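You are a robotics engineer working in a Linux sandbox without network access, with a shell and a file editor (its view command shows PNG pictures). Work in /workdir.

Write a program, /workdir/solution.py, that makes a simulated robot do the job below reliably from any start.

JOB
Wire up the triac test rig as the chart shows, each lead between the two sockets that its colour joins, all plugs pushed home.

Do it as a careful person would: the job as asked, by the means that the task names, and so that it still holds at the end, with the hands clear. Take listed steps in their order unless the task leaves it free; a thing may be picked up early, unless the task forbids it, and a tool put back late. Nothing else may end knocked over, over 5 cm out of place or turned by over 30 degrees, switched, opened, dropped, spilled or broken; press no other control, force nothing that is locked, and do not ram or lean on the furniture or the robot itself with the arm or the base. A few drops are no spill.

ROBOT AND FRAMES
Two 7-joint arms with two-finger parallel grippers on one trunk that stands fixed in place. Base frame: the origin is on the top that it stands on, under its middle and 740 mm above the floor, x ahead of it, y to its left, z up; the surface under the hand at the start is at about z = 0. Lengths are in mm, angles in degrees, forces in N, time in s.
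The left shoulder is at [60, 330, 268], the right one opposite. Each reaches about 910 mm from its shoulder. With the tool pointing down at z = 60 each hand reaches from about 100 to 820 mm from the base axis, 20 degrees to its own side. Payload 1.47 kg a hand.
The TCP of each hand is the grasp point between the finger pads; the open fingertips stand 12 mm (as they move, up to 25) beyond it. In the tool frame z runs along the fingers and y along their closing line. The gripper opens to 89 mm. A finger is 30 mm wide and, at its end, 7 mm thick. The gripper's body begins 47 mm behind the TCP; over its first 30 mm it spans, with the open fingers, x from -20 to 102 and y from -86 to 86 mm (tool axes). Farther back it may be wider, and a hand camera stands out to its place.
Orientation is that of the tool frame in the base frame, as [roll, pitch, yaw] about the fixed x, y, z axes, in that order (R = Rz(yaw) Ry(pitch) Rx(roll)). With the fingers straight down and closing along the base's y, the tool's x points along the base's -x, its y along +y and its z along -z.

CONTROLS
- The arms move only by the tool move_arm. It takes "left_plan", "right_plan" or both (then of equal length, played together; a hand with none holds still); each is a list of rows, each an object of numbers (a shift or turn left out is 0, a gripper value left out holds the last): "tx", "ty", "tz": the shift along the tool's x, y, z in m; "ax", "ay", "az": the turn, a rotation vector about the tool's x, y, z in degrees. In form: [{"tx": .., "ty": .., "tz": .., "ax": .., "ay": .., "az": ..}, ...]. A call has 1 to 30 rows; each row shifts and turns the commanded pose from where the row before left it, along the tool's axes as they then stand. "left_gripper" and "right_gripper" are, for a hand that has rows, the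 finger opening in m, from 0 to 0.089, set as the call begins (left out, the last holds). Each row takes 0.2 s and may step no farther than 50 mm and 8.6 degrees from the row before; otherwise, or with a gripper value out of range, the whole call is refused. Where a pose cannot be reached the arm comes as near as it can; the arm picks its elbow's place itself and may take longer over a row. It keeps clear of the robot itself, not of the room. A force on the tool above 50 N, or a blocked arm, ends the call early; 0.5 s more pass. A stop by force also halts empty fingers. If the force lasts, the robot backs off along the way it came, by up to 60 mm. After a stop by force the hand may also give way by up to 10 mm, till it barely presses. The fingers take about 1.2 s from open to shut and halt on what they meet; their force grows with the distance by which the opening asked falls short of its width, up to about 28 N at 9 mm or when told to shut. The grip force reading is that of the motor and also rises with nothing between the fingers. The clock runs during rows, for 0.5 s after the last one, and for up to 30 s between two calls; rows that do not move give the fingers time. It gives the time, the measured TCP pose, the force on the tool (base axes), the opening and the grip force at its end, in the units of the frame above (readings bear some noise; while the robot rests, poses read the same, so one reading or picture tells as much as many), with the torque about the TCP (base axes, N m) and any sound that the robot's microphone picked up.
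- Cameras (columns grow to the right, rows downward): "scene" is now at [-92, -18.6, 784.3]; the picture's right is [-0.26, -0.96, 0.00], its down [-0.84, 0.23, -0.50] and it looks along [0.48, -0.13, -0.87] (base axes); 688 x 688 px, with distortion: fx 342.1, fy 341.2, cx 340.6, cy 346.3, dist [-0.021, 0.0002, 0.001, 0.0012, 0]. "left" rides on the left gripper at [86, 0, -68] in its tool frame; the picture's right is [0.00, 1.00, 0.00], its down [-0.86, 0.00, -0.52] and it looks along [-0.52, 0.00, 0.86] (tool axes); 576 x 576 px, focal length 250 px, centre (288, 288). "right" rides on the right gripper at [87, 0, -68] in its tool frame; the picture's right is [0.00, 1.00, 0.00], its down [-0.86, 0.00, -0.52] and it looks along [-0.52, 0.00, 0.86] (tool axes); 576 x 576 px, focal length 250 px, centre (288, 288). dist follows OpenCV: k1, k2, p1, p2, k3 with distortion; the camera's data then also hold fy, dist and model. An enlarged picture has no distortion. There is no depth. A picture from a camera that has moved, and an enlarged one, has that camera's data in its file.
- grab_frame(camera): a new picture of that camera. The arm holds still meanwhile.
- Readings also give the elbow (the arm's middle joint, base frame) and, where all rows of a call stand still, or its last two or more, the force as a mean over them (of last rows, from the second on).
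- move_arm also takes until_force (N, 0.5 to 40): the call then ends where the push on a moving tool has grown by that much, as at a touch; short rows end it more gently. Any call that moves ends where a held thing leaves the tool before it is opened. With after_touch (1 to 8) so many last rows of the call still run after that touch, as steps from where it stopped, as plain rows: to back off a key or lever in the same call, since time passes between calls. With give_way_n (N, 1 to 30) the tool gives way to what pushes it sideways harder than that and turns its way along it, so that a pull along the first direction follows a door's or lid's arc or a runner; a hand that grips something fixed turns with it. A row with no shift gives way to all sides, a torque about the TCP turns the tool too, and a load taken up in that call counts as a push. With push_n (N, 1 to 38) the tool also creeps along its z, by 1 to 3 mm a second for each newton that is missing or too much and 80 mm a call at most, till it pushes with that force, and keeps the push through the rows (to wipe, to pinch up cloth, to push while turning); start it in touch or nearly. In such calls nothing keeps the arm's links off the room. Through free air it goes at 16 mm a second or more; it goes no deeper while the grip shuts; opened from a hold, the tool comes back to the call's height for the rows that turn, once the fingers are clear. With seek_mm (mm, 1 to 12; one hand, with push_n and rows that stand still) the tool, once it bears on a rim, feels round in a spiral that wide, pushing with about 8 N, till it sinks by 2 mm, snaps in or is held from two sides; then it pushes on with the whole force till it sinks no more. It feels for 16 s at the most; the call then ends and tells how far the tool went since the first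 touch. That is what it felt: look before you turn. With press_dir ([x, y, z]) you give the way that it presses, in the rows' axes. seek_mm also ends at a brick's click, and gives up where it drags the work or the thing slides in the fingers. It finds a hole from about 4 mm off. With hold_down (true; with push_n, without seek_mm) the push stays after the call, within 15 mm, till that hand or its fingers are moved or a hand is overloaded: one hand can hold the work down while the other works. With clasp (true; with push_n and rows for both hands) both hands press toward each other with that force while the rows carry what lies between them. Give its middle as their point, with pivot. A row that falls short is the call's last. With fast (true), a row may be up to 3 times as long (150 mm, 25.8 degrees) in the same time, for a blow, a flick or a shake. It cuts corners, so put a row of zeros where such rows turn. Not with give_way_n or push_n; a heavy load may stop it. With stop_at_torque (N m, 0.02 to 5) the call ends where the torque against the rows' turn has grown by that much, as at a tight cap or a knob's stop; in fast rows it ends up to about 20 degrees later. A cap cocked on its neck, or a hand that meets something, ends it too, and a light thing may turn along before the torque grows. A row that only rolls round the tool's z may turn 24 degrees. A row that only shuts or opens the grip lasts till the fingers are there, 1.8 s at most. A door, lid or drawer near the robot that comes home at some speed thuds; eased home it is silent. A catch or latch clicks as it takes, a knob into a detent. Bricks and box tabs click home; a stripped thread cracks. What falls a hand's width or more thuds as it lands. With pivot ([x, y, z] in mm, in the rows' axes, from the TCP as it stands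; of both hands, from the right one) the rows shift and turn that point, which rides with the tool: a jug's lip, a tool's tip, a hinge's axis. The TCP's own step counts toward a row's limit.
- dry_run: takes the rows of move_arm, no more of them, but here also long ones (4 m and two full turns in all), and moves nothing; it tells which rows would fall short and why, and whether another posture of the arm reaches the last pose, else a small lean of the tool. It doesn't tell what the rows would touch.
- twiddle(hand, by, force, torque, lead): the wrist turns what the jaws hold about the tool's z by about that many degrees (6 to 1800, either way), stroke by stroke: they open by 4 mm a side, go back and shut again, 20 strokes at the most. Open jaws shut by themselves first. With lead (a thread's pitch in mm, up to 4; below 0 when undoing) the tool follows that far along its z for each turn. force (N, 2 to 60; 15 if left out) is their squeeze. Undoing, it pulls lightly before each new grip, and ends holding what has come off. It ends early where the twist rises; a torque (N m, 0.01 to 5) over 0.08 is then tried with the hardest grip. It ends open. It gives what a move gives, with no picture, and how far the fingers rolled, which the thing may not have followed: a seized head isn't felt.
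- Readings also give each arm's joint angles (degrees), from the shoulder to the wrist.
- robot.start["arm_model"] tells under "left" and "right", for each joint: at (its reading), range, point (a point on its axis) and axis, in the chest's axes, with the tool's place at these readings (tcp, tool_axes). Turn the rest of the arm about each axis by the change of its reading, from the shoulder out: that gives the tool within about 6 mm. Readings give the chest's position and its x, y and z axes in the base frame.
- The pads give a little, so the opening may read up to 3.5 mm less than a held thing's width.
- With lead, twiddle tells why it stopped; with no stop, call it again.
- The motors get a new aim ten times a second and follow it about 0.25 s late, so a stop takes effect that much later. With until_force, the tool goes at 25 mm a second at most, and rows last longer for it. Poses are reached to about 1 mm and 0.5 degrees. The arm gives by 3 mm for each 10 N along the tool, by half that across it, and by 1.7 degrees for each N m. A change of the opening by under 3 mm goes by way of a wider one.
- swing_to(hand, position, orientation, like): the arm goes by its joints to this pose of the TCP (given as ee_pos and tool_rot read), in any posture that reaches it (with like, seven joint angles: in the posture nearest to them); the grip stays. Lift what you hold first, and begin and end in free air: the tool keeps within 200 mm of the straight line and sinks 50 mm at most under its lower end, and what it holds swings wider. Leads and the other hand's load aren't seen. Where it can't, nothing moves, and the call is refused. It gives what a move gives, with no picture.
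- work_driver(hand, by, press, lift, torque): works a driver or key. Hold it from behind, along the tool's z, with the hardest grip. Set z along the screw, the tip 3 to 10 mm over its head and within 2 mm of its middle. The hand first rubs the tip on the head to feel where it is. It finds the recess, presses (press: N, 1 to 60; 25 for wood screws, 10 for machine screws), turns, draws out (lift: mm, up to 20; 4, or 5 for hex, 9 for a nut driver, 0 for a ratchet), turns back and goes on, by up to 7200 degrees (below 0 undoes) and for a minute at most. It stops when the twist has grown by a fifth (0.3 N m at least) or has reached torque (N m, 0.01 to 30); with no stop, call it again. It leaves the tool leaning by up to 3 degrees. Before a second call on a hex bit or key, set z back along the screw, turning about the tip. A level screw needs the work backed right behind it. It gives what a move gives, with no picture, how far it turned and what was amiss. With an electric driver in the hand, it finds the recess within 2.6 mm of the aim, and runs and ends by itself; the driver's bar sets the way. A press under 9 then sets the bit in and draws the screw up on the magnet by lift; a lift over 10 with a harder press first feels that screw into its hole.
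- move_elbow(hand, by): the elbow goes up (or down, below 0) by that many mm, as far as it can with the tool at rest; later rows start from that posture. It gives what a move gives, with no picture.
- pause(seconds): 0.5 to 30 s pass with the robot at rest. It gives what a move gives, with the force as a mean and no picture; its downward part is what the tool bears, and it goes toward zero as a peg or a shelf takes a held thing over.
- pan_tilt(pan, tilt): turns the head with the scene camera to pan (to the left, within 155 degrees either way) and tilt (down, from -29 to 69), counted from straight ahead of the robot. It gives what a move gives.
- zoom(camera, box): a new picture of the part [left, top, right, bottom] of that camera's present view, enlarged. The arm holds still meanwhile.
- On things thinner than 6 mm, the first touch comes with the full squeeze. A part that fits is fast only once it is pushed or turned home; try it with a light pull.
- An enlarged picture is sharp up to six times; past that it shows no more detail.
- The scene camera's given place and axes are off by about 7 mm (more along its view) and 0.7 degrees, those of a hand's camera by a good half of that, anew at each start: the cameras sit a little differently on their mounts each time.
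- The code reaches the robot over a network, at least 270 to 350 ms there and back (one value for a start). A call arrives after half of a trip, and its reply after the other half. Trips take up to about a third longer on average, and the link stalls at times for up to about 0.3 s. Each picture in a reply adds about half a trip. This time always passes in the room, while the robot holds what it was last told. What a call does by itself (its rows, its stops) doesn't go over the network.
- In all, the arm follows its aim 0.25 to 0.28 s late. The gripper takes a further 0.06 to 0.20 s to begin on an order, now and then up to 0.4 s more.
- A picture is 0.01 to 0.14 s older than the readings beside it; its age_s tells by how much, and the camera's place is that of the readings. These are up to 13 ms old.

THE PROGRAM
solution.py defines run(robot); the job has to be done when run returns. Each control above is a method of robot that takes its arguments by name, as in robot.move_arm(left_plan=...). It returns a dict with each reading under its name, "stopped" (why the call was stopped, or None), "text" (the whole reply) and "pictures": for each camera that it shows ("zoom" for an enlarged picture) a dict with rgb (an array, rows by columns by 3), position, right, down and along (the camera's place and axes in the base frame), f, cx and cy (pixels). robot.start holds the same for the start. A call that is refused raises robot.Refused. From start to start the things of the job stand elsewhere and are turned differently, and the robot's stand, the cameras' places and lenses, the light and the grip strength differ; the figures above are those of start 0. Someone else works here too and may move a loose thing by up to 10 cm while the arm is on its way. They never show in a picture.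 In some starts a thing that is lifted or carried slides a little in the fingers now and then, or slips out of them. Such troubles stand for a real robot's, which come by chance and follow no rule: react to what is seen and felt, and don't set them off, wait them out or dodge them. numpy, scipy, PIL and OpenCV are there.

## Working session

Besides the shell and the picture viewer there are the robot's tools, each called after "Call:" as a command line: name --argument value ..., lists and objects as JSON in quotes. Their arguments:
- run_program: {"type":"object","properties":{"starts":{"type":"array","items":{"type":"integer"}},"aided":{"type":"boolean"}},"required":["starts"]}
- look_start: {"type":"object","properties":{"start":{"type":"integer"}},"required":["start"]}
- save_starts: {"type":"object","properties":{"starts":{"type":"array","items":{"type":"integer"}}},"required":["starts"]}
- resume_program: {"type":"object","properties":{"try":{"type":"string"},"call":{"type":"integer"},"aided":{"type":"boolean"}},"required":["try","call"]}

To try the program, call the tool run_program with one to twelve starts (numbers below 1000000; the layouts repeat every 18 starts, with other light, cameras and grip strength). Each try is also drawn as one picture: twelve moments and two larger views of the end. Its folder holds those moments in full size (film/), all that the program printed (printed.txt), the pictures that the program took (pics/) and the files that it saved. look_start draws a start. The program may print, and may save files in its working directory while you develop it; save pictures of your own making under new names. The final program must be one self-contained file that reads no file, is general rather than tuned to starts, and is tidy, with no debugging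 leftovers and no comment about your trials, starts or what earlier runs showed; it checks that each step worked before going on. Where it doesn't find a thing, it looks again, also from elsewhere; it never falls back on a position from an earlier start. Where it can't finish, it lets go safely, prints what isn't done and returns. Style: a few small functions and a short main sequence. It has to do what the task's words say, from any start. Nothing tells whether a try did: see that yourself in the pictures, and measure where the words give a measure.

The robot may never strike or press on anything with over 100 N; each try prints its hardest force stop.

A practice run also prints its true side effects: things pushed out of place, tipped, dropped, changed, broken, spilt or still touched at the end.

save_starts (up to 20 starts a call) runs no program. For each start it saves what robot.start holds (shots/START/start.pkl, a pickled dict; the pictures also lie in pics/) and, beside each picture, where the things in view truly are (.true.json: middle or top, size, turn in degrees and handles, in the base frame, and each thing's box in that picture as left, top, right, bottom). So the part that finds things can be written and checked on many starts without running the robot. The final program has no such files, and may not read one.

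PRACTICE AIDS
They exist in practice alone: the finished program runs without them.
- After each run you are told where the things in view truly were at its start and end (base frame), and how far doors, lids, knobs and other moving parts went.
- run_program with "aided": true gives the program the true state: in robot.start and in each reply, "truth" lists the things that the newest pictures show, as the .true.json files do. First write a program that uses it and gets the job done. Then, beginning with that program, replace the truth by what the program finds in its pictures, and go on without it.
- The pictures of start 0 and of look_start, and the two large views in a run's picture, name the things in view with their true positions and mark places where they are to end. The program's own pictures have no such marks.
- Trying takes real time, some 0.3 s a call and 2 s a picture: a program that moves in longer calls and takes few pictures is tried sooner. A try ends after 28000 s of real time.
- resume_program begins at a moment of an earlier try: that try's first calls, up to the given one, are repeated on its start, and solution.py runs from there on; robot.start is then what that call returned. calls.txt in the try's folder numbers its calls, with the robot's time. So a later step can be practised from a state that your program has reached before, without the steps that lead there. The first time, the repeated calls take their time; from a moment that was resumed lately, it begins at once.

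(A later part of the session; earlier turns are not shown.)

```bash
cd /workdir; cat src/d_cell.py src/e_plug.py src/f_look.py
```

```text
# ---------------------------------------------------------------- the work place

PANEL = 48.0
SOCKETS = np.array([(u, v, 0.0) for u in (35, -40) for v in (95, 57, 19, -19, -57, -95)])
PROUD = 2.2  # a plug that stands so much too high in its socket is not home
CHART_LEAN, CHART_ROWS = 30.0, np.repeat([163.5, 88.5], 6)
CELL = 2.0
FLOOR = sheet(np.array([370.0, -130, 2]), X, Y, (350, 640), CELL)


class Cell:
    """The robot and all that it has learnt about its work place."""

    def __init__(self, robot):
        self.robot, self.reply = robot, robot.start
        self.arms = self.left, self.right = Arm(self, "left"), Arm(self, "right")
        self.head = robot.start["pictures"]["scene"]
        self.wall, self.rig, self.chart = -1e3, None, None
        self.landmark = None  # the head's first view of the rig, and the rig's pose as that view has it
        self.drift = Pose(np.zeros(3), np.eye(3))  # how the rig has moved since, in its own axes
        self.wiring = {}   # colour: its two sockets, the left one first
        self.seats = {}    # socket: the pose, on the rig, in which a plug was pushed into it
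        self.plugged = {}  # socket: how far the plug in it stands above home
        self.heard = ""
        self.hints = {colour: [] for colour in COLOURS}
        self.covered = np.ones(FLOOR.shape[:2], bool)
        self.chance, self.setbacks = np.random.default_rng(0), 0

    def call(self, name, **arguments):
        try:
            self.reply = {**self.reply, **getattr(self.robot, name)(**arguments)}
        except self.robot.Refused as why:
            raise Setback(f"{name} was refused: {why}") from why
        self.heard += "".join(line for line in self.reply["text"].splitlines() if "heard" in line)
        return self.reply

    def play(self, plans, **options):
        """Run each arm's rows and tell whether they ran to their end; a stop that was not asked for is a setback."""
        for k in range(0, max(map(len, plans.values())), 30):
            part = {f"{arm.side}_plan": rows[k:k + 30] for arm, rows in plans.items()}
            stopped = self.call("move_arm", **part, **options)["stopped"]
            if stopped and not options:
                raise Setback(stopped)
            if stopped:
                return False
        return True

    def move(self, ways, step=36.0, **options):
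        """Move the tools together along straight lines, easing into the last poses."""
        paths = in_step([[arm.pose] + way for arm, way in ways.items()], step)
        ends = in_step([path[-2:] for path in paths], step / 2.5, 4)
        return self.play({arm: rows_along(path[:-2] + end) + [{}] for arm, path, end in zip(ways, paths, ends)}, **options)

    def make_room(self, ways, opening=OPEN):
        """Tell whether the tools can go these ways together, and move the elbows if that is what it takes."""
        chains, beside = {}, [REST["right" if next(iter(ways)) is self.left else "left"]] if len(ways) > 1 else None
        for arm, path in zip(ways, in_step([[arm.pose] + way for arm, way in ways.items()], 25)):
            found = arm.track(path, opening, beside)
            if not found:
                return False
            chains[arm], beside = found
        return all(arm.swing_to(q) for arm in ways for q in chains[arm])

    def zoom(self, camera, view, size, spot, half):
        ring = spot + half * np.array([turn(Z, angle) @ X for angle in range(0, 360, 30)])
        pixels = np.clip(view.slopes(ring) * view.f + view.middle, 0, size)
        reach = max(np.ptp(pixels, axis=0).max() / 2, size / 12)
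        middle = np.clip((pixels.min(0) + pixels.max(0)) / 2, reach, size - reach)
        box = np.rint(np.r_[middle - reach, middle + reach]).astype(int).tolist()
        return self.call("zoom", camera=camera, box=box)["pictures"]["zoom"]

    def head_view(self, spot, half):
        return View(self.zoom("scene", View(self.head), len(self.head["rgb"]), spot, half), on_hand=False)

    def whim(self):
        """A random cost that grows with a lead's setbacks, so that a try that failed is not simply repeated."""
        return self.chance.normal(0, 10 * min(self.setbacks, 3))

    def on_rig(self, points):
        return self.rig.at + np.asarray(points, float) @ self.rig.axes.T

    def socket(self, number):
        return self.on_rig(SOCKETS[number])

    def empty(self, colour):
        return [number for number in self.wiring[colour] if number not in self.plugged]

    def unfinished(self, colour):
        """The lead's sockets that have no plug, or one that stands too high."""
        return [number for number in self.wiring[colour] if self.plugged.get(number, np.inf) > PROUD]

    def obstacles(self):
        big = np.full(3, 2000.0)
        boxes = [Box(at, np.eye(3), big) for at in (-2000 * Z, (self.wall - 2000) * Y, 2720 * X)] + POLE
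        if self.rig:
            parts = [((0, 0, -24), (106, 121, 24)), ((90, 0, 0), (16, 121, 13)), ((-82, -38, 0), (14, 24, 13))]
            parts += [(SOCKETS[number], half) for number in self.plugged for half in ((7, 7, 28), (3, 3, 36))]
            boxes += [Box(self.on_rig(at), self.rig.axes, np.array(half)) for at, half in parts]
        return boxes + [self.chart] * bool(self.chart)


def rest(cell):
    for arm in cell.arms:
        arm.rest()


def find_wall(view):
    """Where the table ends at the wall on the right: the sharpest step from bluish to pale."""
    points = sheet(np.array([350.0, -600, 0]), X, Y, (250, 230), 2.0)
    colours = view.colours(points) + 4
    blueness = np.ma.array(np.log(colours[..., 2] / colours[..., 0]), mask=~view.sees(points))
    steps = np.ma.convolve(np.ma.median(blueness, 0), np.repeat([-1.0, 1.0], 8), "same")
    return points[0, 10 + steps[10:-10].argmax(), 1]


def see_sockets(view, middle, half, pitch):
    return two_rows(round_marks(view, sheet(middle, X, Y, half, pitch), 17.5), X, Y, 38.0)


def rows_pose(marks):
    """The middle of twelve marks, and level axes with y along their rows."""
    left = SOCKETS[:, 1] @ marks
    return Pose(marks.mean(0), turn(Z, np.degrees(np.arctan2(-left[0], left[1]))))


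def panel_white(cell, view):
    return np.median(view.colours(sheet(cell.rig.at, X, Y, (60, 100), 4)), (0, 1))


def calibrate(sightings, rig, rig_known):
    """Fit a camera's error, and the rig's pose unless it is known, to (view, sockets seen) pairs."""
    seen = [view.slopes(sockets) for view, sockets in sightings]

    def moved(p):
        return Pose(rig.at + np.r_[p[6:8], 0], rig.axes @ turn(Z, p[8]))

    def misses(p):
        at, axes = moved(p)
        for view, _ in sightings:
            view.correct(p[:6])
        rays = [(view.slopes(at + SOCKETS @ axes.T) - s).ravel() / 0.001 for (view, _), s in zip(sightings, seen)]
        return np.concatenate(rays + [p[:6] / [5, 5, 12, 0.6, 0.6, 0.6], p[6:] / (0.001 if rig_known else 50)])

    fit = least_squares(misses, np.zeros(9))
    misses(fit.x)
    return fit.x[:6], moved(fit.x)


def read_chart(cell, view, dots):
    """Note where the chart stands and which two sockets each colour joins on it."""
    rays = dots - view.at
    dots = view.at + rays * ((CHART_ROWS - view.at[2]) / rays[:, 2])[:, None]
    at, axes = rows_pose(dots)
    axes = axes @ turn(Y, CHART_LEAN)
    cell.chart = Box(at + axes @ [40, -62.5, 8], axes, np.array([45, 218, 162]))
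    patch = sheet(np.zeros(3), axes[:, 2], axes[:, 1], (7, 7), 1.0)
    rgb = np.array([np.median(view.colours(dot + patch), (0, 1)) for dot in dots]) / panel_white(cell, view) + 0.01
    hues = np.log(rgb[:, ::2] / rgb[:, 1:2])
    wanted = np.repeat([*HUES.values(), BLACK_HUE], 2, axis=0)
    _, sockets = linear_sum_assignment(np.linalg.norm(wanted[:, None] - hues, axis=-1) ** 2)
    for colour, pair in zip(COLOURS, sockets.reshape(6, 2).tolist()):
        cell.wiring[colour] = sorted(pair, key=lambda number: -SOCKETS[number, 1])


def find_rig_and_chart(cell):
    """Find both with the head's camera; where that fails, turn the head and look again."""
    up = turn(Y, CHART_LEAN) @ Z
    for pan, tilt in product((-15, -30, 0), (58, 48)):
        view = cell.head_view(np.array([520.0, -100, 80]), 430)
        sockets = see_sockets(view, np.array([380.0, -160, PANEL]), (220, 340), 1.0)
        dots = two_rows(round_marks(view, sheet(np.array([590.0, -100, 125]), up, Y, (260, 420), 1.5), 24), up, Y, 45)
        if sockets is not None and dots is not None:
            cell.rig = compose(rows_pose(sockets), Pose(-SOCKETS.mean(0), np.eye(3)))
            cell.landmark, cell.drift = (view, cell.rig), Pose(np.zeros(3), np.eye(3))
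            return read_chart(cell, view, dots)
        cell.call("pan_tilt", pan=pan, tilt=tilt)
        cell.head = cell.call("grab_frame", camera="scene")["pictures"]["scene"]
    raise Setback("the rig and its chart are not to be seen")


def panel_print(view, rig, margin, pitch):
    """The dark marks on the rig's panel and a margin round it, as seen from straight above."""
    grey = np.log(view.colours(sheet(rig.at, *rig.axes.T[:2], (100 + margin, 118 + margin), pitch)).max(-1) + 20)
    fine, coarse = (cv2.GaussianBlur(grey, (0, 0), blur / pitch) for blur in (1.5, 12))
    return fine - coarse


def track_rig(cell):
    """Match the panel against the head's first view of it and update the rig's pose; tells whether it has moved."""
    view, (first, start) = cell.head_view(cell.rig.at, 260), cell.landmark
    rig = before = compose(start, cell.drift)
    for pitch, margin, angles in ((2.0, 120, range(-30, 31, 3)), (0.5, 5, np.arange(-2, 2.1, 0.5))):
        poses = [Pose(rig.at, rig.axes @ turn(Z, angle)) for angle in angles]
        marks = panel_print(first, start, 0, pitch)
        scores = np.array([cv2.matchTemplate(panel_print(view, pose, margin, pitch), marks, cv2.TM_CCOEFF_NORMED)
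                           for pose in poses])
        k, row, column = np.unravel_index(scores.argmax(), scores.shape)
        rig = shifted(poses[k], poses[k].axes @ [margin - row * pitch, margin - column * pitch, 0])
    step = compose(inverse(before), rig)
    if scores.max() < 0.35 or max(length(compose(step, Pose(at, np.eye(3))).at - at) for at in SOCKETS) < 2:
        return False
    cell.rig, cell.drift = compose(cell.rig, step), compose(cell.drift, step)
    return True


def adjust_camera(cell, arm):
    """See the sockets from several sides: that tells the camera's error and, the first time, the rig's exact pose."""
    sightings, spot = [], cell.rig.at
    arm.other.rest()
    for poses in (looking(spot, 330, tilt=20), looking(spot, 190), looking(spot, 280, tilt=-22),
                  looking(spot, 280, (90, 60, 30, 0), (35, 25))):
        with suppress(Setback):
            arm.reach(poses)
            view = arm.snap(spot, 130)
            sockets = see_sockets(view, spot, (110, 150), 0.5)
            sightings += [(view, sockets)] * (sockets is not None)
    if len(sightings) < 2:
        raise Setback(f"the {arm.side} camera does not see the sockets")
    arm.camera_fix, cell.rig = calibrate(sightings, cell.rig, rig_known=arm is cell.right)
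    arm.white = panel_white(cell, sightings[0][0])


# ---------------------------------------------------------------- plugs

# A plug's pose: the middle of its body, x along the pin, y and z square to its sides.
SHOULDER_X = 14.0
# Body, relief and the start of the cable as rounded boxes: middle, half sizes, rounding.
PLUG_PARTS = [(0.3 * X, np.array([11.5, 4, 4]), 2.0), (-14 * X, 1.5 * X, 3.1), (-19 * X, 2 * X, 2.3),
              (-24 * X, 3 * X, 1.7)]
CROSS = 28 * np.array([X, -X, Y, -Y])
PITCH = 1.5
Fit = namedtuple("Fit", "pose spread cost")


def plug_pose(at, heading, dip=0):
    return Pose(np.array(at, float), turn(Z, heading) @ turn(Y, dip))


def plug_template(heading):
    """Weights that answer to a plug's body with its cable behind it and nothing in front or beside it."""
    along, across = np.moveaxis((sheet(np.zeros(3), X, Y, (33, 33), PITCH) @ turn(Z, heading))[..., :2], -1, 0)
    across = np.abs(across)
    zones = [(1.0, (np.abs(along) < 13) & (across < 5)),
             (0.25, (np.abs(along + 21) < 6) & (across < 2.2)),
             (-0.4, (np.abs(along) < 14) & (np.abs(across - 12) < 2.5)),
             (-0.4, (np.abs(along - 22) < 4) & (across < 6)),
             (-0.3, (np.abs(along + 24) < 4) & (np.abs(across - 8) < 2.5))]
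    return sum(weight * zone / zone.sum() for weight, zone in zones).astype(np.float32)


TEMPLATES = {heading: plug_template(heading) for heading in range(-180, 180, 12)}


def plug_spots(view, colour, plane, half, within=180, least=0.72):
    """Poses in the xy plane of a frame, turned from its x by within at most, where the view may show a plug."""
    points = sheet(plane.at, *plane.axes.T[:2], (half, half), PITCH)
    image = view.like(colour, points).astype(np.float32)
    headings = [heading for heading in TEMPLATES if abs(heading) <= within]
    scores = np.array([cv2.filter2D(image, -1, TEMPLATES[h], borderType=cv2.BORDER_CONSTANT) for h in headings])
    best = scores.max(0)
    peaks = np.argwhere((best > least) & (best == ndimage.maximum_filter(best, 11)))
    peaks = sorted(peaks.tolist(), key=lambda peak: -best[tuple(peak)])[:8]
    return [Pose(points[r, c], plane.axes @ turn(Z, headings[scores[:, r, c].argmax()])) for r, c in peaks]


def outside(plug, origin, rays):
    """How far each ray passes from the plug; below zero it hits it."""
    d = rays @ plug.axes
    j, k = [1, 2, 0], [2, 0, 1]
    width = np.hypot(d[:, j], d[:, k]) + 1e-9
    nearest = 1e3
    for middle, half, rounding in PLUG_PARTS:
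        o = (origin - plug.at) @ plug.axes - middle
        miss = np.abs(o[j] * d[:, k] - o[k] * d[:, j]) - half[j] * np.abs(d[:, k]) - half[k] * np.abs(d[:, j])
        nearest = np.minimum(nearest, (miss / width).max(1) - rounding)
    return nearest


class Outline:
    """What some views show of one colour round a place, to be matched by a plug's outline."""

    def __init__(self, views, colour, plug, margin=8):
        self.sights, self.areas = [], []
        for view in views:
            ray = unit(plug.at - view.at)
            side = unit(np.cross(ray, view.axes[:, 1]))
            points = sheet(plug.at, side, np.cross(ray, side), (36, 36), 0.8)
            rays = unit(points - view.at)
            gap = outside(plug, view.at, rays.reshape(-1, 3)).reshape(points.shape[:2])
            hidden = np.max([view.like(other, points) for other in HUES if other != colour], 0) > 0.5
            used = view.sees(points) & (gap < margin) & ~(hidden & (plug.axes[2, 0] > -0.7))
            self.sights.append((view.at, rays[used], view.like(colour, points)[used]))
            self.areas.append(0.85 * (gap < 0).sum())

    def fit(self, plug, free, soft=0.4):
        """Adjust what free names: x, y and z of the place, and the plug's roll, dip and heading."""
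        chosen = np.array([name in free for name in "xyzrdh"] + [soft < 1])

        def posed(values):
            p = np.zeros(7)
            p[chosen] = values
            return Pose(plug.at + p[:3], plug.axes @ spin(np.radians(p[3:6] * [8, 3, 3]))), 0.5 + p[6] / 3

        def misses(values):
            pose, spread = posed(values)
            return np.concatenate([expit((spread - outside(pose, origin, rays)) / soft) - seen
                                   for origin, rays, seen in self.sights] + [[(spread - 0.5) * 3]])

        result = least_squares(misses, np.zeros(chosen.sum()), max_nfev=12, ftol=2e-3)
        return Fit(*posed(result.x), 2 * result.cost)

    def match(self, fit):
        """For each view: the colour's share inside the outline less its share just outside."""
        shares = []
        for (origin, rays, seen), area in zip(self.sights, self.areas):
            gap = outside(fit.pose, origin, rays) - fit.spread
            inner, rim = gap < -0.7, (gap > 1) & (gap < 4)
            shares.append(seen[inner].sum() / max(inner.sum(), area, 1) - seen[rim].sum() / max(rim.sum(), 1))
        return shares


def rough_plug(views, colour, plug, depths, free):
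    """A plug's pose, roughly, from where the first view shows it and how far along that ray the second one puts it."""
    ray = unit(plug.at - views[0].at)
    inner = sheet(plug.at, *plug.axes.T[:2], (13, 5), 2.0)
    depth = max(depths, key=lambda depth: views[1].like(colour, inner + depth * ray).mean() - abs(depth) / 500)
    plug = shifted(plug, depth * ray)
    return Outline(views, colour, plug).fit(plug, free, 1.0).pose


def looks_wired(views, colour, plug):
    """Whether a thin cable of the plug's colour leaves its tail."""
    tail = sheet(plug.at - 25 * plug.axes[:, 0], *plug.axes.T[:2], (5, 8), 1.0)
    return any(view.like(colour, tail).max(1).mean() > 0.4 for view in views)


# ---------------------------------------------------------------- looking for plugs that lie about

Lying = namedtuple("Lying", "pose views crowding")
SIGHT = 190.0


def stations(cell):
    """Places to look at that together cover the table within reach."""
    x, y, _ = cell.rig.at
    side = max(cell.wall + 130, y - 260)
    places = [(280, side), (480, side), (180, cell.wall + 150), (x - 160, y), (260, y + 250), (260, 240),
              (460, y + 260), (x, y), (480, 240), (140, 100), (x + 150, y), (330, 380)]
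    return [np.array([*place, 0.0]) for place in places]


def note_floor(cell, views):
    """Keep where the views show bare table."""
    seen = np.any([view.sees(FLOOR) for view in views], 0)
    cell.covered[seen] = np.all([view.like("table", FLOOR) < 0.4 for view in views], 0)[seen]


def bareness(view, plug):
    """How much bare table the view shows round what may be a plug."""
    return view.like("table", sheet(plug.at, *plug.axes.T[:2], (30, 24), 3)).mean()


def glance(cell, spot):
    """Look down at a place with the nearer hand and note what may be plugs there. Gives the arm and its view."""
    for arm in cell.arms[::1 if spot[1] > min(cell.rig.at[1] - 30, -200) else -1]:
        with suppress(Setback):
            arm.other.rest()
            arm.reach(looking(spot, 330))
            view = arm.snap(spot, SIGHT)
            note_floor(cell, [view])
            for colour in filter(cell.empty, COLOURS):
                spots = plug_spots(view, colour, plug_pose([*spot[:2], 6], 0), SIGHT + 60)
                hints = [(bareness(view, plug) * looks_wired([view], colour, plug), plug) for plug in spots]
                hints += [hint for hint in cell.hints[colour] if not view.sees(hint[1].at + CROSS).all()]
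                cell.hints[colour] = sorted(hints, key=lambda hint: -hint[0])
            return arm, view
    raise Setback("no hand can look there")


def settle(cell, colour, views, plug):
    """The lying plug that fits the views near a pose, taken as flat unless it clearly is not; or None."""
    outline = Outline(views, colour, plug)
    fit = outline.fit(plug, "xyzdh")
    at, axes = fit.pose
    flat = outline.fit(plug_pose([*at[:2], 6 + PANEL * (at[2] > PANEL - 10)], heading_of(axes[:, 0])), "xyh")
    sunk = at[2] - 10 * abs(axes[2, 0]) < 4.5
    fit = flat if sunk or flat.cost < fit.cost + 7 * len(views) else fit
    at, axes = fit.pose
    if min(outline.match(fit)) < 0.72 or gaps(at, cell.obstacles()) < 0 or not looks_wired(views, colour, fit.pose):
        return None
    beside = sheet(at, *axes.T[:2], (14, 18), 1.0)[:, np.r_[:8, 29:36]]
    crowding = np.mean(np.min([np.max([view.like(c, beside) for c in COLOURS], 0) for view in views], 0))
    return Lying(fit.pose, views, crowding)


def inspect(cell, colour, spot):
    """The loose plugs of a colour near a place, measured from two sides, the freest first."""
    arm, first = glance(cell, spot)
    hints = [plug for _, plug in cell.hints[colour] if first.sees(plug.at + CROSS).all()]
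    if not hints:
        return []
    at, axes = min(hints, key=lambda plug: length(plug.at - spot))
    away = -np.sign(axes[:, 1] @ (at - cell.rig.at))
    arm.reach(orbited(shifted(arm.pose, (at - spot) * [1, 1, 0]), at, axis, angle * away)
              for axis in axes.T[:2] for angle in (22, -22, 14, -14))
    views = [first, arm.snap(at, SIGHT - 40)]
    note_floor(cell, views)
    plugs = []
    for hint in hints:
        if views[1].sees(hint.at + CROSS).all():
            plug = settle(cell, colour, views, rough_plug(views, colour, hint, range(0, -95, -3), "xyzh"))
            if plug and all(length(plug.pose.at - other.pose.at) > 9 for other in plugs):
                plugs.append(plug)
    return sorted(plugs, key=lambda plug: plug.crowding)


def search(cell, colour):
    """The loose plugs of a colour, find by find: from where they were last seen, then from everywhere."""
    tried = []
    while True:
        likely = [plug.at * [1, 1, 0] for merit, plug in cell.hints[colour] if merit > 0.3]
        doubtful = [plug.at * [1, 1, 0] for _, plug in cell.hints[colour]]
        places = [at for at in likely + stations(cell) + doubtful if all(length(at - old) > 70 for old in tried)]
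        if not places:
            return
        tried.append(places[0])
        with suppress(Setback):
            yield inspect(cell, colour, places[0])
```

```bash
cd /workdir; cat src/g_pick.py src/h_catch.py
```

```text
# ---------------------------------------------------------------- picking a lead up

Pick = namedtuple("Pick", "plug hold opening posture")
LUMP = 18.0
CLEAR, HIGH_UP = 385.0, 530.0  # tool heights at which a lead's free end clears the table, and all that stands on it
# Ways to take a lying plug, each with its cost.
SKEWS = {0: 0, 20: 20, -20: 20, 35: 40, -35: 40}
LEANS = {0: 0, 25: 4, -20: 6, 45: 10, 58: 14}
SHIFTS = {0: 0, -9: 8, 8: 8, -18: 24}
OPENINGS = {OPEN: 0, 19.0: 12}


def steep_hold(skew, lean, flip, shift, lift):
    """The tool's pose in a lying plug's frame, leaning toward the cable, with the pads lift above the plug's bed."""
    axes = turn(Z, skew) @ turn(Y, -lean) @ turn(Z, 180 + flip) @ DOWN
    tips = np.array([shift, 0, lift - 6 + 15 * abs(np.sin(np.radians(lean)))])
    return Pose(tips - 25.5 * axes[:, 2], axes)


def lumps_but(cell, plug):
    """A function that tells how far points are from what covers the table, leaving out cables and this plug."""
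    covered = cell.covered & (gaps(FLOOR, [Box(plug.at * [1, 1, 0], plug.axes, np.array([22, 10, 30]))]) > 0)
    lumps = cv2.morphologyEx(covered.astype(np.uint8), cv2.MORPH_OPEN, disc(5))
    distances = cv2.distanceTransform(1 - lumps, cv2.DIST_L2, 5) * CELL

    def gap(points):
        level = ndimage.map_coordinates(distances, ((FLOOR[0, 0] - points)[:, :2] / CELL).T, order=1)
        return np.hypot(level, np.maximum(points[:, 2] - LUMP, 0))

    return gap


def hand_room(tool, opening, gap):
    """The hand's least distance from something; gap tells the distance of points from that."""
    balls = hand_balls(opening)
    return (gap(tool.at + balls[:, :3] @ tool.axes.T) - balls[:, 3]).min()


def grasps(cell, plug):
    """For each way to turn the hand, the best hold on a plug, with its cost. Touching loose things costs much."""
    fixed, lumps = partial(gaps, boxes=cell.obstacles()), lumps_but(cell, plug.pose)
    for skew, lean, flip in product(SKEWS, LEANS, (0, 180)):
        choices = []
        for shift, opening in product(SHIFTS, OPENINGS):
            hold = steep_hold(skew, lean, flip, shift, 4.5 if plug.crowding > 0.02 else 2.0)
            tool, wide = compose(plug.pose, hold), opening + 0.4 * abs(skew) * (1 + abs(shift) / 20)
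            if hand_room(tool, wide, fixed) > 0:
                overlap = max(-hand_room(tool, wide, lumps), 0)
                cost = SHIFTS[shift] + OPENINGS[opening] + 100 * bool(overlap) + 20 * overlap + cell.whim()
                choices.append((cost + SKEWS[skew] + LEANS[lean] + 30 * plug.crowding, Pick(plug, hold, wide, None)))
        yield from sorted(choices, key=first_item)[:1]


def hoisting(tool):
    """Straight up till the lead hangs free, then higher and toward the middle."""
    inward = (MEETING - tool.at) * [0.3, 0.3, 0]
    return [raised(tool, max(CLEAR, tool.at[2])), raised(shifted(tool, inward), HIGH_UP)]


def plan_pick(arm, picks):
    """The first of the picks that this arm can reach and hoist, with the posture to start from; or None."""
    for pick in picks:
        grasp = compose(pick.plug.pose, pick.hold)
        way = [shifted(backed(grasp, 90), 70 * Z), backed(grasp, 90), grasp, *hoisting(grasp)]
        for q in arm.entries(way, pick.opening):
            return pick._replace(posture=q)
    return None


def take(cell, arm, colour, pick):
    """Check from close by that the plug still lies there, and grip it."""
    arm.grip(pick.opening)
    arm.swing([pick.posture])
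    arm.move(backed(compose(pick.plug.pose, pick.hold), 90))
    plug = settle(cell, colour, pick.plug.views + [arm.snap(pick.plug.pose.at, 50)], pick.plug.pose)
    if not plug:
        raise Setback("the plug is no longer where it was seen")
    grasp = compose(plug.pose, pick.hold)
    arm.move(backed(grasp, 22))
    if not arm.move(grasp, until_force=5):
        arm.move(backed(arm.pose, 1.5))
    if length(arm.pose.at - grasp.at) > 7:
        raise Setback("the fingers met something on their way to the plug")
    arm.grip(0)
    if not arm.holds():
        raise Setback("the fingers closed on nothing")
    arm.hold, arm.ready = pick.hold, False


def pick_up(cell, colour):
    """Find the lead and take it by one of its plugs."""
    track_rig(cell)
    for plugs in filter(None, search(cell, colour)):
        choices = sorted((choice for plug in plugs for choice in grasps(cell, plug)), key=first_item)
        for worst, arm in product((100, 180), cell.arms[::1 if plugs[0].pose.at[1] > -200 else -1]):
            arm.other.rest()
            pick = plan_pick(arm, [pick for cost, pick in choices if cost < worst])
            if pick:
                return take(cell, arm, colour, pick)
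    raise Setback("no plug is to be seen that a hand can take")


def let_go(cell, arms, opening):
    cell.play({arm: [{}] for arm in arms}, **{f"{arm.side}_gripper": opening / 1000 for arm in arms})
    for arm in arms:
        arm.hold, arm.ready = None, False


def hoist(cell, arm):
    """Lift the lead clear of everything; if it is caught somewhere, put it back."""
    start = arm.pose
    if not arm.move(*hoisting(start), until_force=20):
        if arm.holds() and start.at[2] < PANEL:
            arm.move(raised(start, min(arm.height, CLEAR)), shifted(start, 8 * Z), step=20)
            let_go(cell, [arm], OPEN)
        raise Setback("the lead is caught or has slipped")


# ---------------------------------------------------------------- passing the lead from hand to hand

# A plug that lies on the table cannot be held so that it can be plugged in; one that hangs from the other hand can.
UPRIGHT_AXES = turn(Y, -53) @ turn(Z, 180) @ DOWN
UPRIGHT = Pose(np.array([8.0, 0, 4]) - UPRIGHT_AXES @ [15, 0, 25.5], UPRIGHT_AXES)
WIDE = 36.0
HANG_LEAN = 10.0
MEETING = np.array([400.0, -15, 220])  # where the lead's free plug is to hang


def dip_of(arm, lean):
    """How steeply the held plug points down when the tool leans back from it by an angle."""
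    return np.degrees(np.arcsin(arm.hold.axes[0, 2])) + lean


def on_own_side(arm, spot, out, up, lean):
    """The held plug's pose, out from a spot toward the arm's side and up, pointing that way; the tool leans out."""
    return plug_pose(spot + turn(Z, arm.outward) @ [out, 0, up], arm.outward, dip_of(arm, lean))


def hanger(arm):
    """The held plug's pose in which the other plug hangs at the meeting place."""
    at, axes = on_own_side(arm, MEETING, 58, 294, HANG_LEAN)
    return Pose(at + 52 * axes[2, 0] * Z, axes)


def free_end(arm):
    """Where the other plug of the lead hangs."""
    at, axes = arm.plug
    return at - 58 * unit(axes[:, 0] * [1, 1, 0]) - (294 + 52 * axes[2, 0]) * Z


def hang(cell, arm):
    """Bring the lead to hang at the meeting place; after a setback, turned some other way."""
    if (np.abs(free_end(arm) - MEETING) < [60, 60, 12]).all() and not cell.setbacks:
        return
    arm.other.rest()
    if arm.height < CLEAR:
        hoist(cell, arm)
    angles = sorted((0, 30, -30, 60, -60), key=lambda angle: abs(angle) / 10 + cell.whim())
    arm.reach(arm.carrying(*[orbited(hanger(arm), MEETING, Z, angle) for angle in angles]))


def facing(spot, heading, back):
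    """The tool's pose, some way back from holding a plug that hangs at a spot."""
    return backed(compose(plug_pose(spot, heading, 90), UPRIGHT), back)


def look_from(cell, arm, spot, headings, back, half):
    for heading in headings:
        goal = facing(spot, arm.outward + heading, back)
        if cell.make_room({arm: [goal]}, WIDE):
            arm.move(goal)
            return arm.snap(spot, half)
    raise Setback("the hand cannot get round the hanging plug")


def fit_hanging(views, colour, plug, rolls=(0,)):
    """The pose of the hanging plug that fits the views near a first guess."""
    outline = Outline(views, colour, plug, 5)
    fits = [outline.fit(Pose(plug.at, plug.axes @ turn(X, roll)), "xyzrdh") for roll in rolls]
    fit = min(fits, key=lambda fit: fit.cost)
    shares = outline.match(fit)
    if shares[-1] < 0.55 or sorted(shares)[1] < 0.68:
        raise Setback("the plug is not seen to hang still")
    return fit.pose


def see_hanging(cell, arm, colour, spot):
    """The pose of the plug that hangs near a spot, and the three views that tell it."""
    arm.reach([facing(spot, arm.outward, 160)])
    views = [arm.snap(spot, 115), look_from(cell, arm, spot, (32, 22, 14), 150, 115)]
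    hints = plug_spots(views[0], colour, plug_pose(spot, arm.outward, 90), 100, 72, 0.45)[:6]
    plugs = [rough_plug(views, colour, hint, range(-90, 90, 3), "xyzdh") for hint in hints]
    merits = [(min(Outline(views, colour, plug).match(Fit(plug, 0, 0))) - length(plug.at - spot) / 400, plug)
              for plug in plugs if (np.abs(plug.at - spot) < [110, 110, 75]).all()]
    merit, plug = max(merits, key=first_item, default=(0, None))
    if merit < 0.25:
        raise Setback("no plug is seen hanging")
    views.append(look_from(cell, arm, plug.at, (-32, -22, -14), 90, 50))
    return fit_hanging(views, colour, plug, (0, 30, -30)), views


def awkwardness(arm, plug):
    """How ill a side of the hanging plug suits the hand: by the way it faces, and by the cable's nearness."""
    cable = Box(plug.at - plug.axes[:, 0] * [10, 10, 0] + 150 * Z, np.eye(3), np.array([2, 2, 90]))
    room = hand_room(compose(plug, UPRIGHT), WIDE, partial(gaps, boxes=[cable]))
    toward = plug.axes[:, 2] @ turn(Z, arm.outward) @ X
    return 3 * max(14 - room, 0) + 20 * (1 - toward) if room > -2 and toward > 0.3 else np.inf


def closing_in(arm, plug):
    grasp = compose(plug, UPRIGHT)
    return [facing(plug.at, arm.outward, 100), backed(grasp, 80), grasp]


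def recentred(pose, plug, angle, part=1.0):
    """Where a pose gets to when the lead is turned about its hanging plug and that is brought to the meeting place."""
    return pose if angle is None else shifted(orbited(pose, plug.at, Z, angle * part), (MEETING - plug.at) * part)


def plan_catch(cell, arm, plug, angles):
    """By which of the angles the other hand has to turn the lead (None: leave it), and the side to take then."""
    holder, choices = arm.other, []
    for angle, roll in product(angles, range(0, 360, 90)):
        side = recentred(Pose(plug.at, plug.axes @ turn(X, roll)), plug, angle)
        choices.append((awkwardness(arm, side) + (0 if angle is None else 20 + abs(angle) / 10), angle, side))
    for cost, angle, side in sorted(choices, key=first_item):
        turning = [recentred(holder.pose, plug, angle, part) for part in (0.5, 1, 1)]
        if cost < np.inf and cell.make_room({holder: turning, arm: closing_in(arm, side)}, WIDE):
            return angle, side
    raise Setback("the plug hangs turned out of the hand's reach")


def close_on(cell, arm, colour, plug):
    """With the fingers round the plug: see how it hangs between them now, and grip it."""
    view = arm.snap(plug.at, 30)
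    view.on_hand = False
    outline = Outline([view], colour, plug, 6)
    fit = outline.fit(plug, "xyz")
    along, across, nearer = (fit.pose.at - plug.at) @ plug.axes
    pushed = -nearer - 2.2 if nearer < -6.2 else 0.0
    if outline.match(fit)[0] < 0.6 or max(abs(along), abs(across)) > 8 or pushed > 16:
        raise Setback("the plug is not between the fingers")
    arm.move(shifted(arm.pose, plug.axes @ [along + 0.45 * pushed, across, 0]))
    arm.grip(0)
    arm.hold = shifted(UPRIGHT, np.array([0.45, 0, 1]) * pushed)
    arm.ready = arm.holds() and 10.5 < arm.read("opening") < 13 and pushed < 9
    if not arm.ready:
        if arm.other.ready:
            let_go(cell, [arm], WIDE)
        raise Setback("the plug does not sit square in the fingers")


def catch(cell, arm, colour):
    """Take the plug that hangs from the other hand, square on two of its sides."""
    holder = arm.other
    hang(cell, holder)
    arm.grip(WIDE)
    plug, views = see_hanging(cell, arm, colour, free_end(holder))
    angle, side = plan_catch(cell, arm, plug, [None, *range(-90, 91, 30)])
    if angle is not None:
        arm.move(facing(MEETING, arm.outward, 160))
        holder.move(*[recentred(holder.pose, plug, angle, part) for part in (0.5, 1)])
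        plug, views = see_hanging(cell, arm, colour, MEETING)
        _, side = plan_catch(cell, arm, plug, [None])
    arm.move(*closing_in(arm, side)[:2])
    plug = fit_hanging(views + [arm.snap(side.at, 45)], colour, side)
    grasp = compose(plug, UPRIGHT)
    arm.move(backed(grasp, 25), grasp, step=20)
    close_on(cell, arm, colour, plug)


def hand_over(cell, arm):
    """With both plugs held: let this arm's plug down while the other goes up, and leave it hanging."""
    other = arm.other
    for out, angle, lean in product((0, 25), (0, 35, -35), (30, 16, 45)):
        level = max(np.cos(np.radians(dip_of(arm, lean))), 0)
        stops = (130, 150), (10 + 70 * level, 25 + 45 * level + out)
        down = [on_own_side(arm, MEETING, aside + out, up, lean) for aside, up in stops]
        ways = {arm: arm.carrying(*[orbited(plug, plug.at, Z, angle) for plug in down]),
                other: other.carrying(on_own_side(other, MEETING, 70, 130, 15), hanger(other))}
        if cell.make_room(ways):
            cell.move(ways, step=25)
            let_go(cell, [arm], WIDE)
            return arm.move(backed(arm.pose, 90), step=20)
    let_go(cell, [min(cell.arms, key=lambda hand: hand.height)], WIDE)
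    raise Setback("the hands find no way to change places")


def lay_down(cell, arm):
    """Lay the lead that the arm holds on the table, to the left of the rig."""
    hang(cell, arm)
    for aside, lean in product((190, 230), (6, 25)):
        places = [(400, 500), (400, 300), (250, 45)]
        way = arm.carrying(*[on_own_side(arm, np.array([x, cell.rig.at[1] + aside, 0]), 0, z, lean) for x, z in places])
        if cell.make_room({arm: way}):
            return arm.move(*way, until_force=8)
    raise Setback("the hand finds no way down to the table")
```

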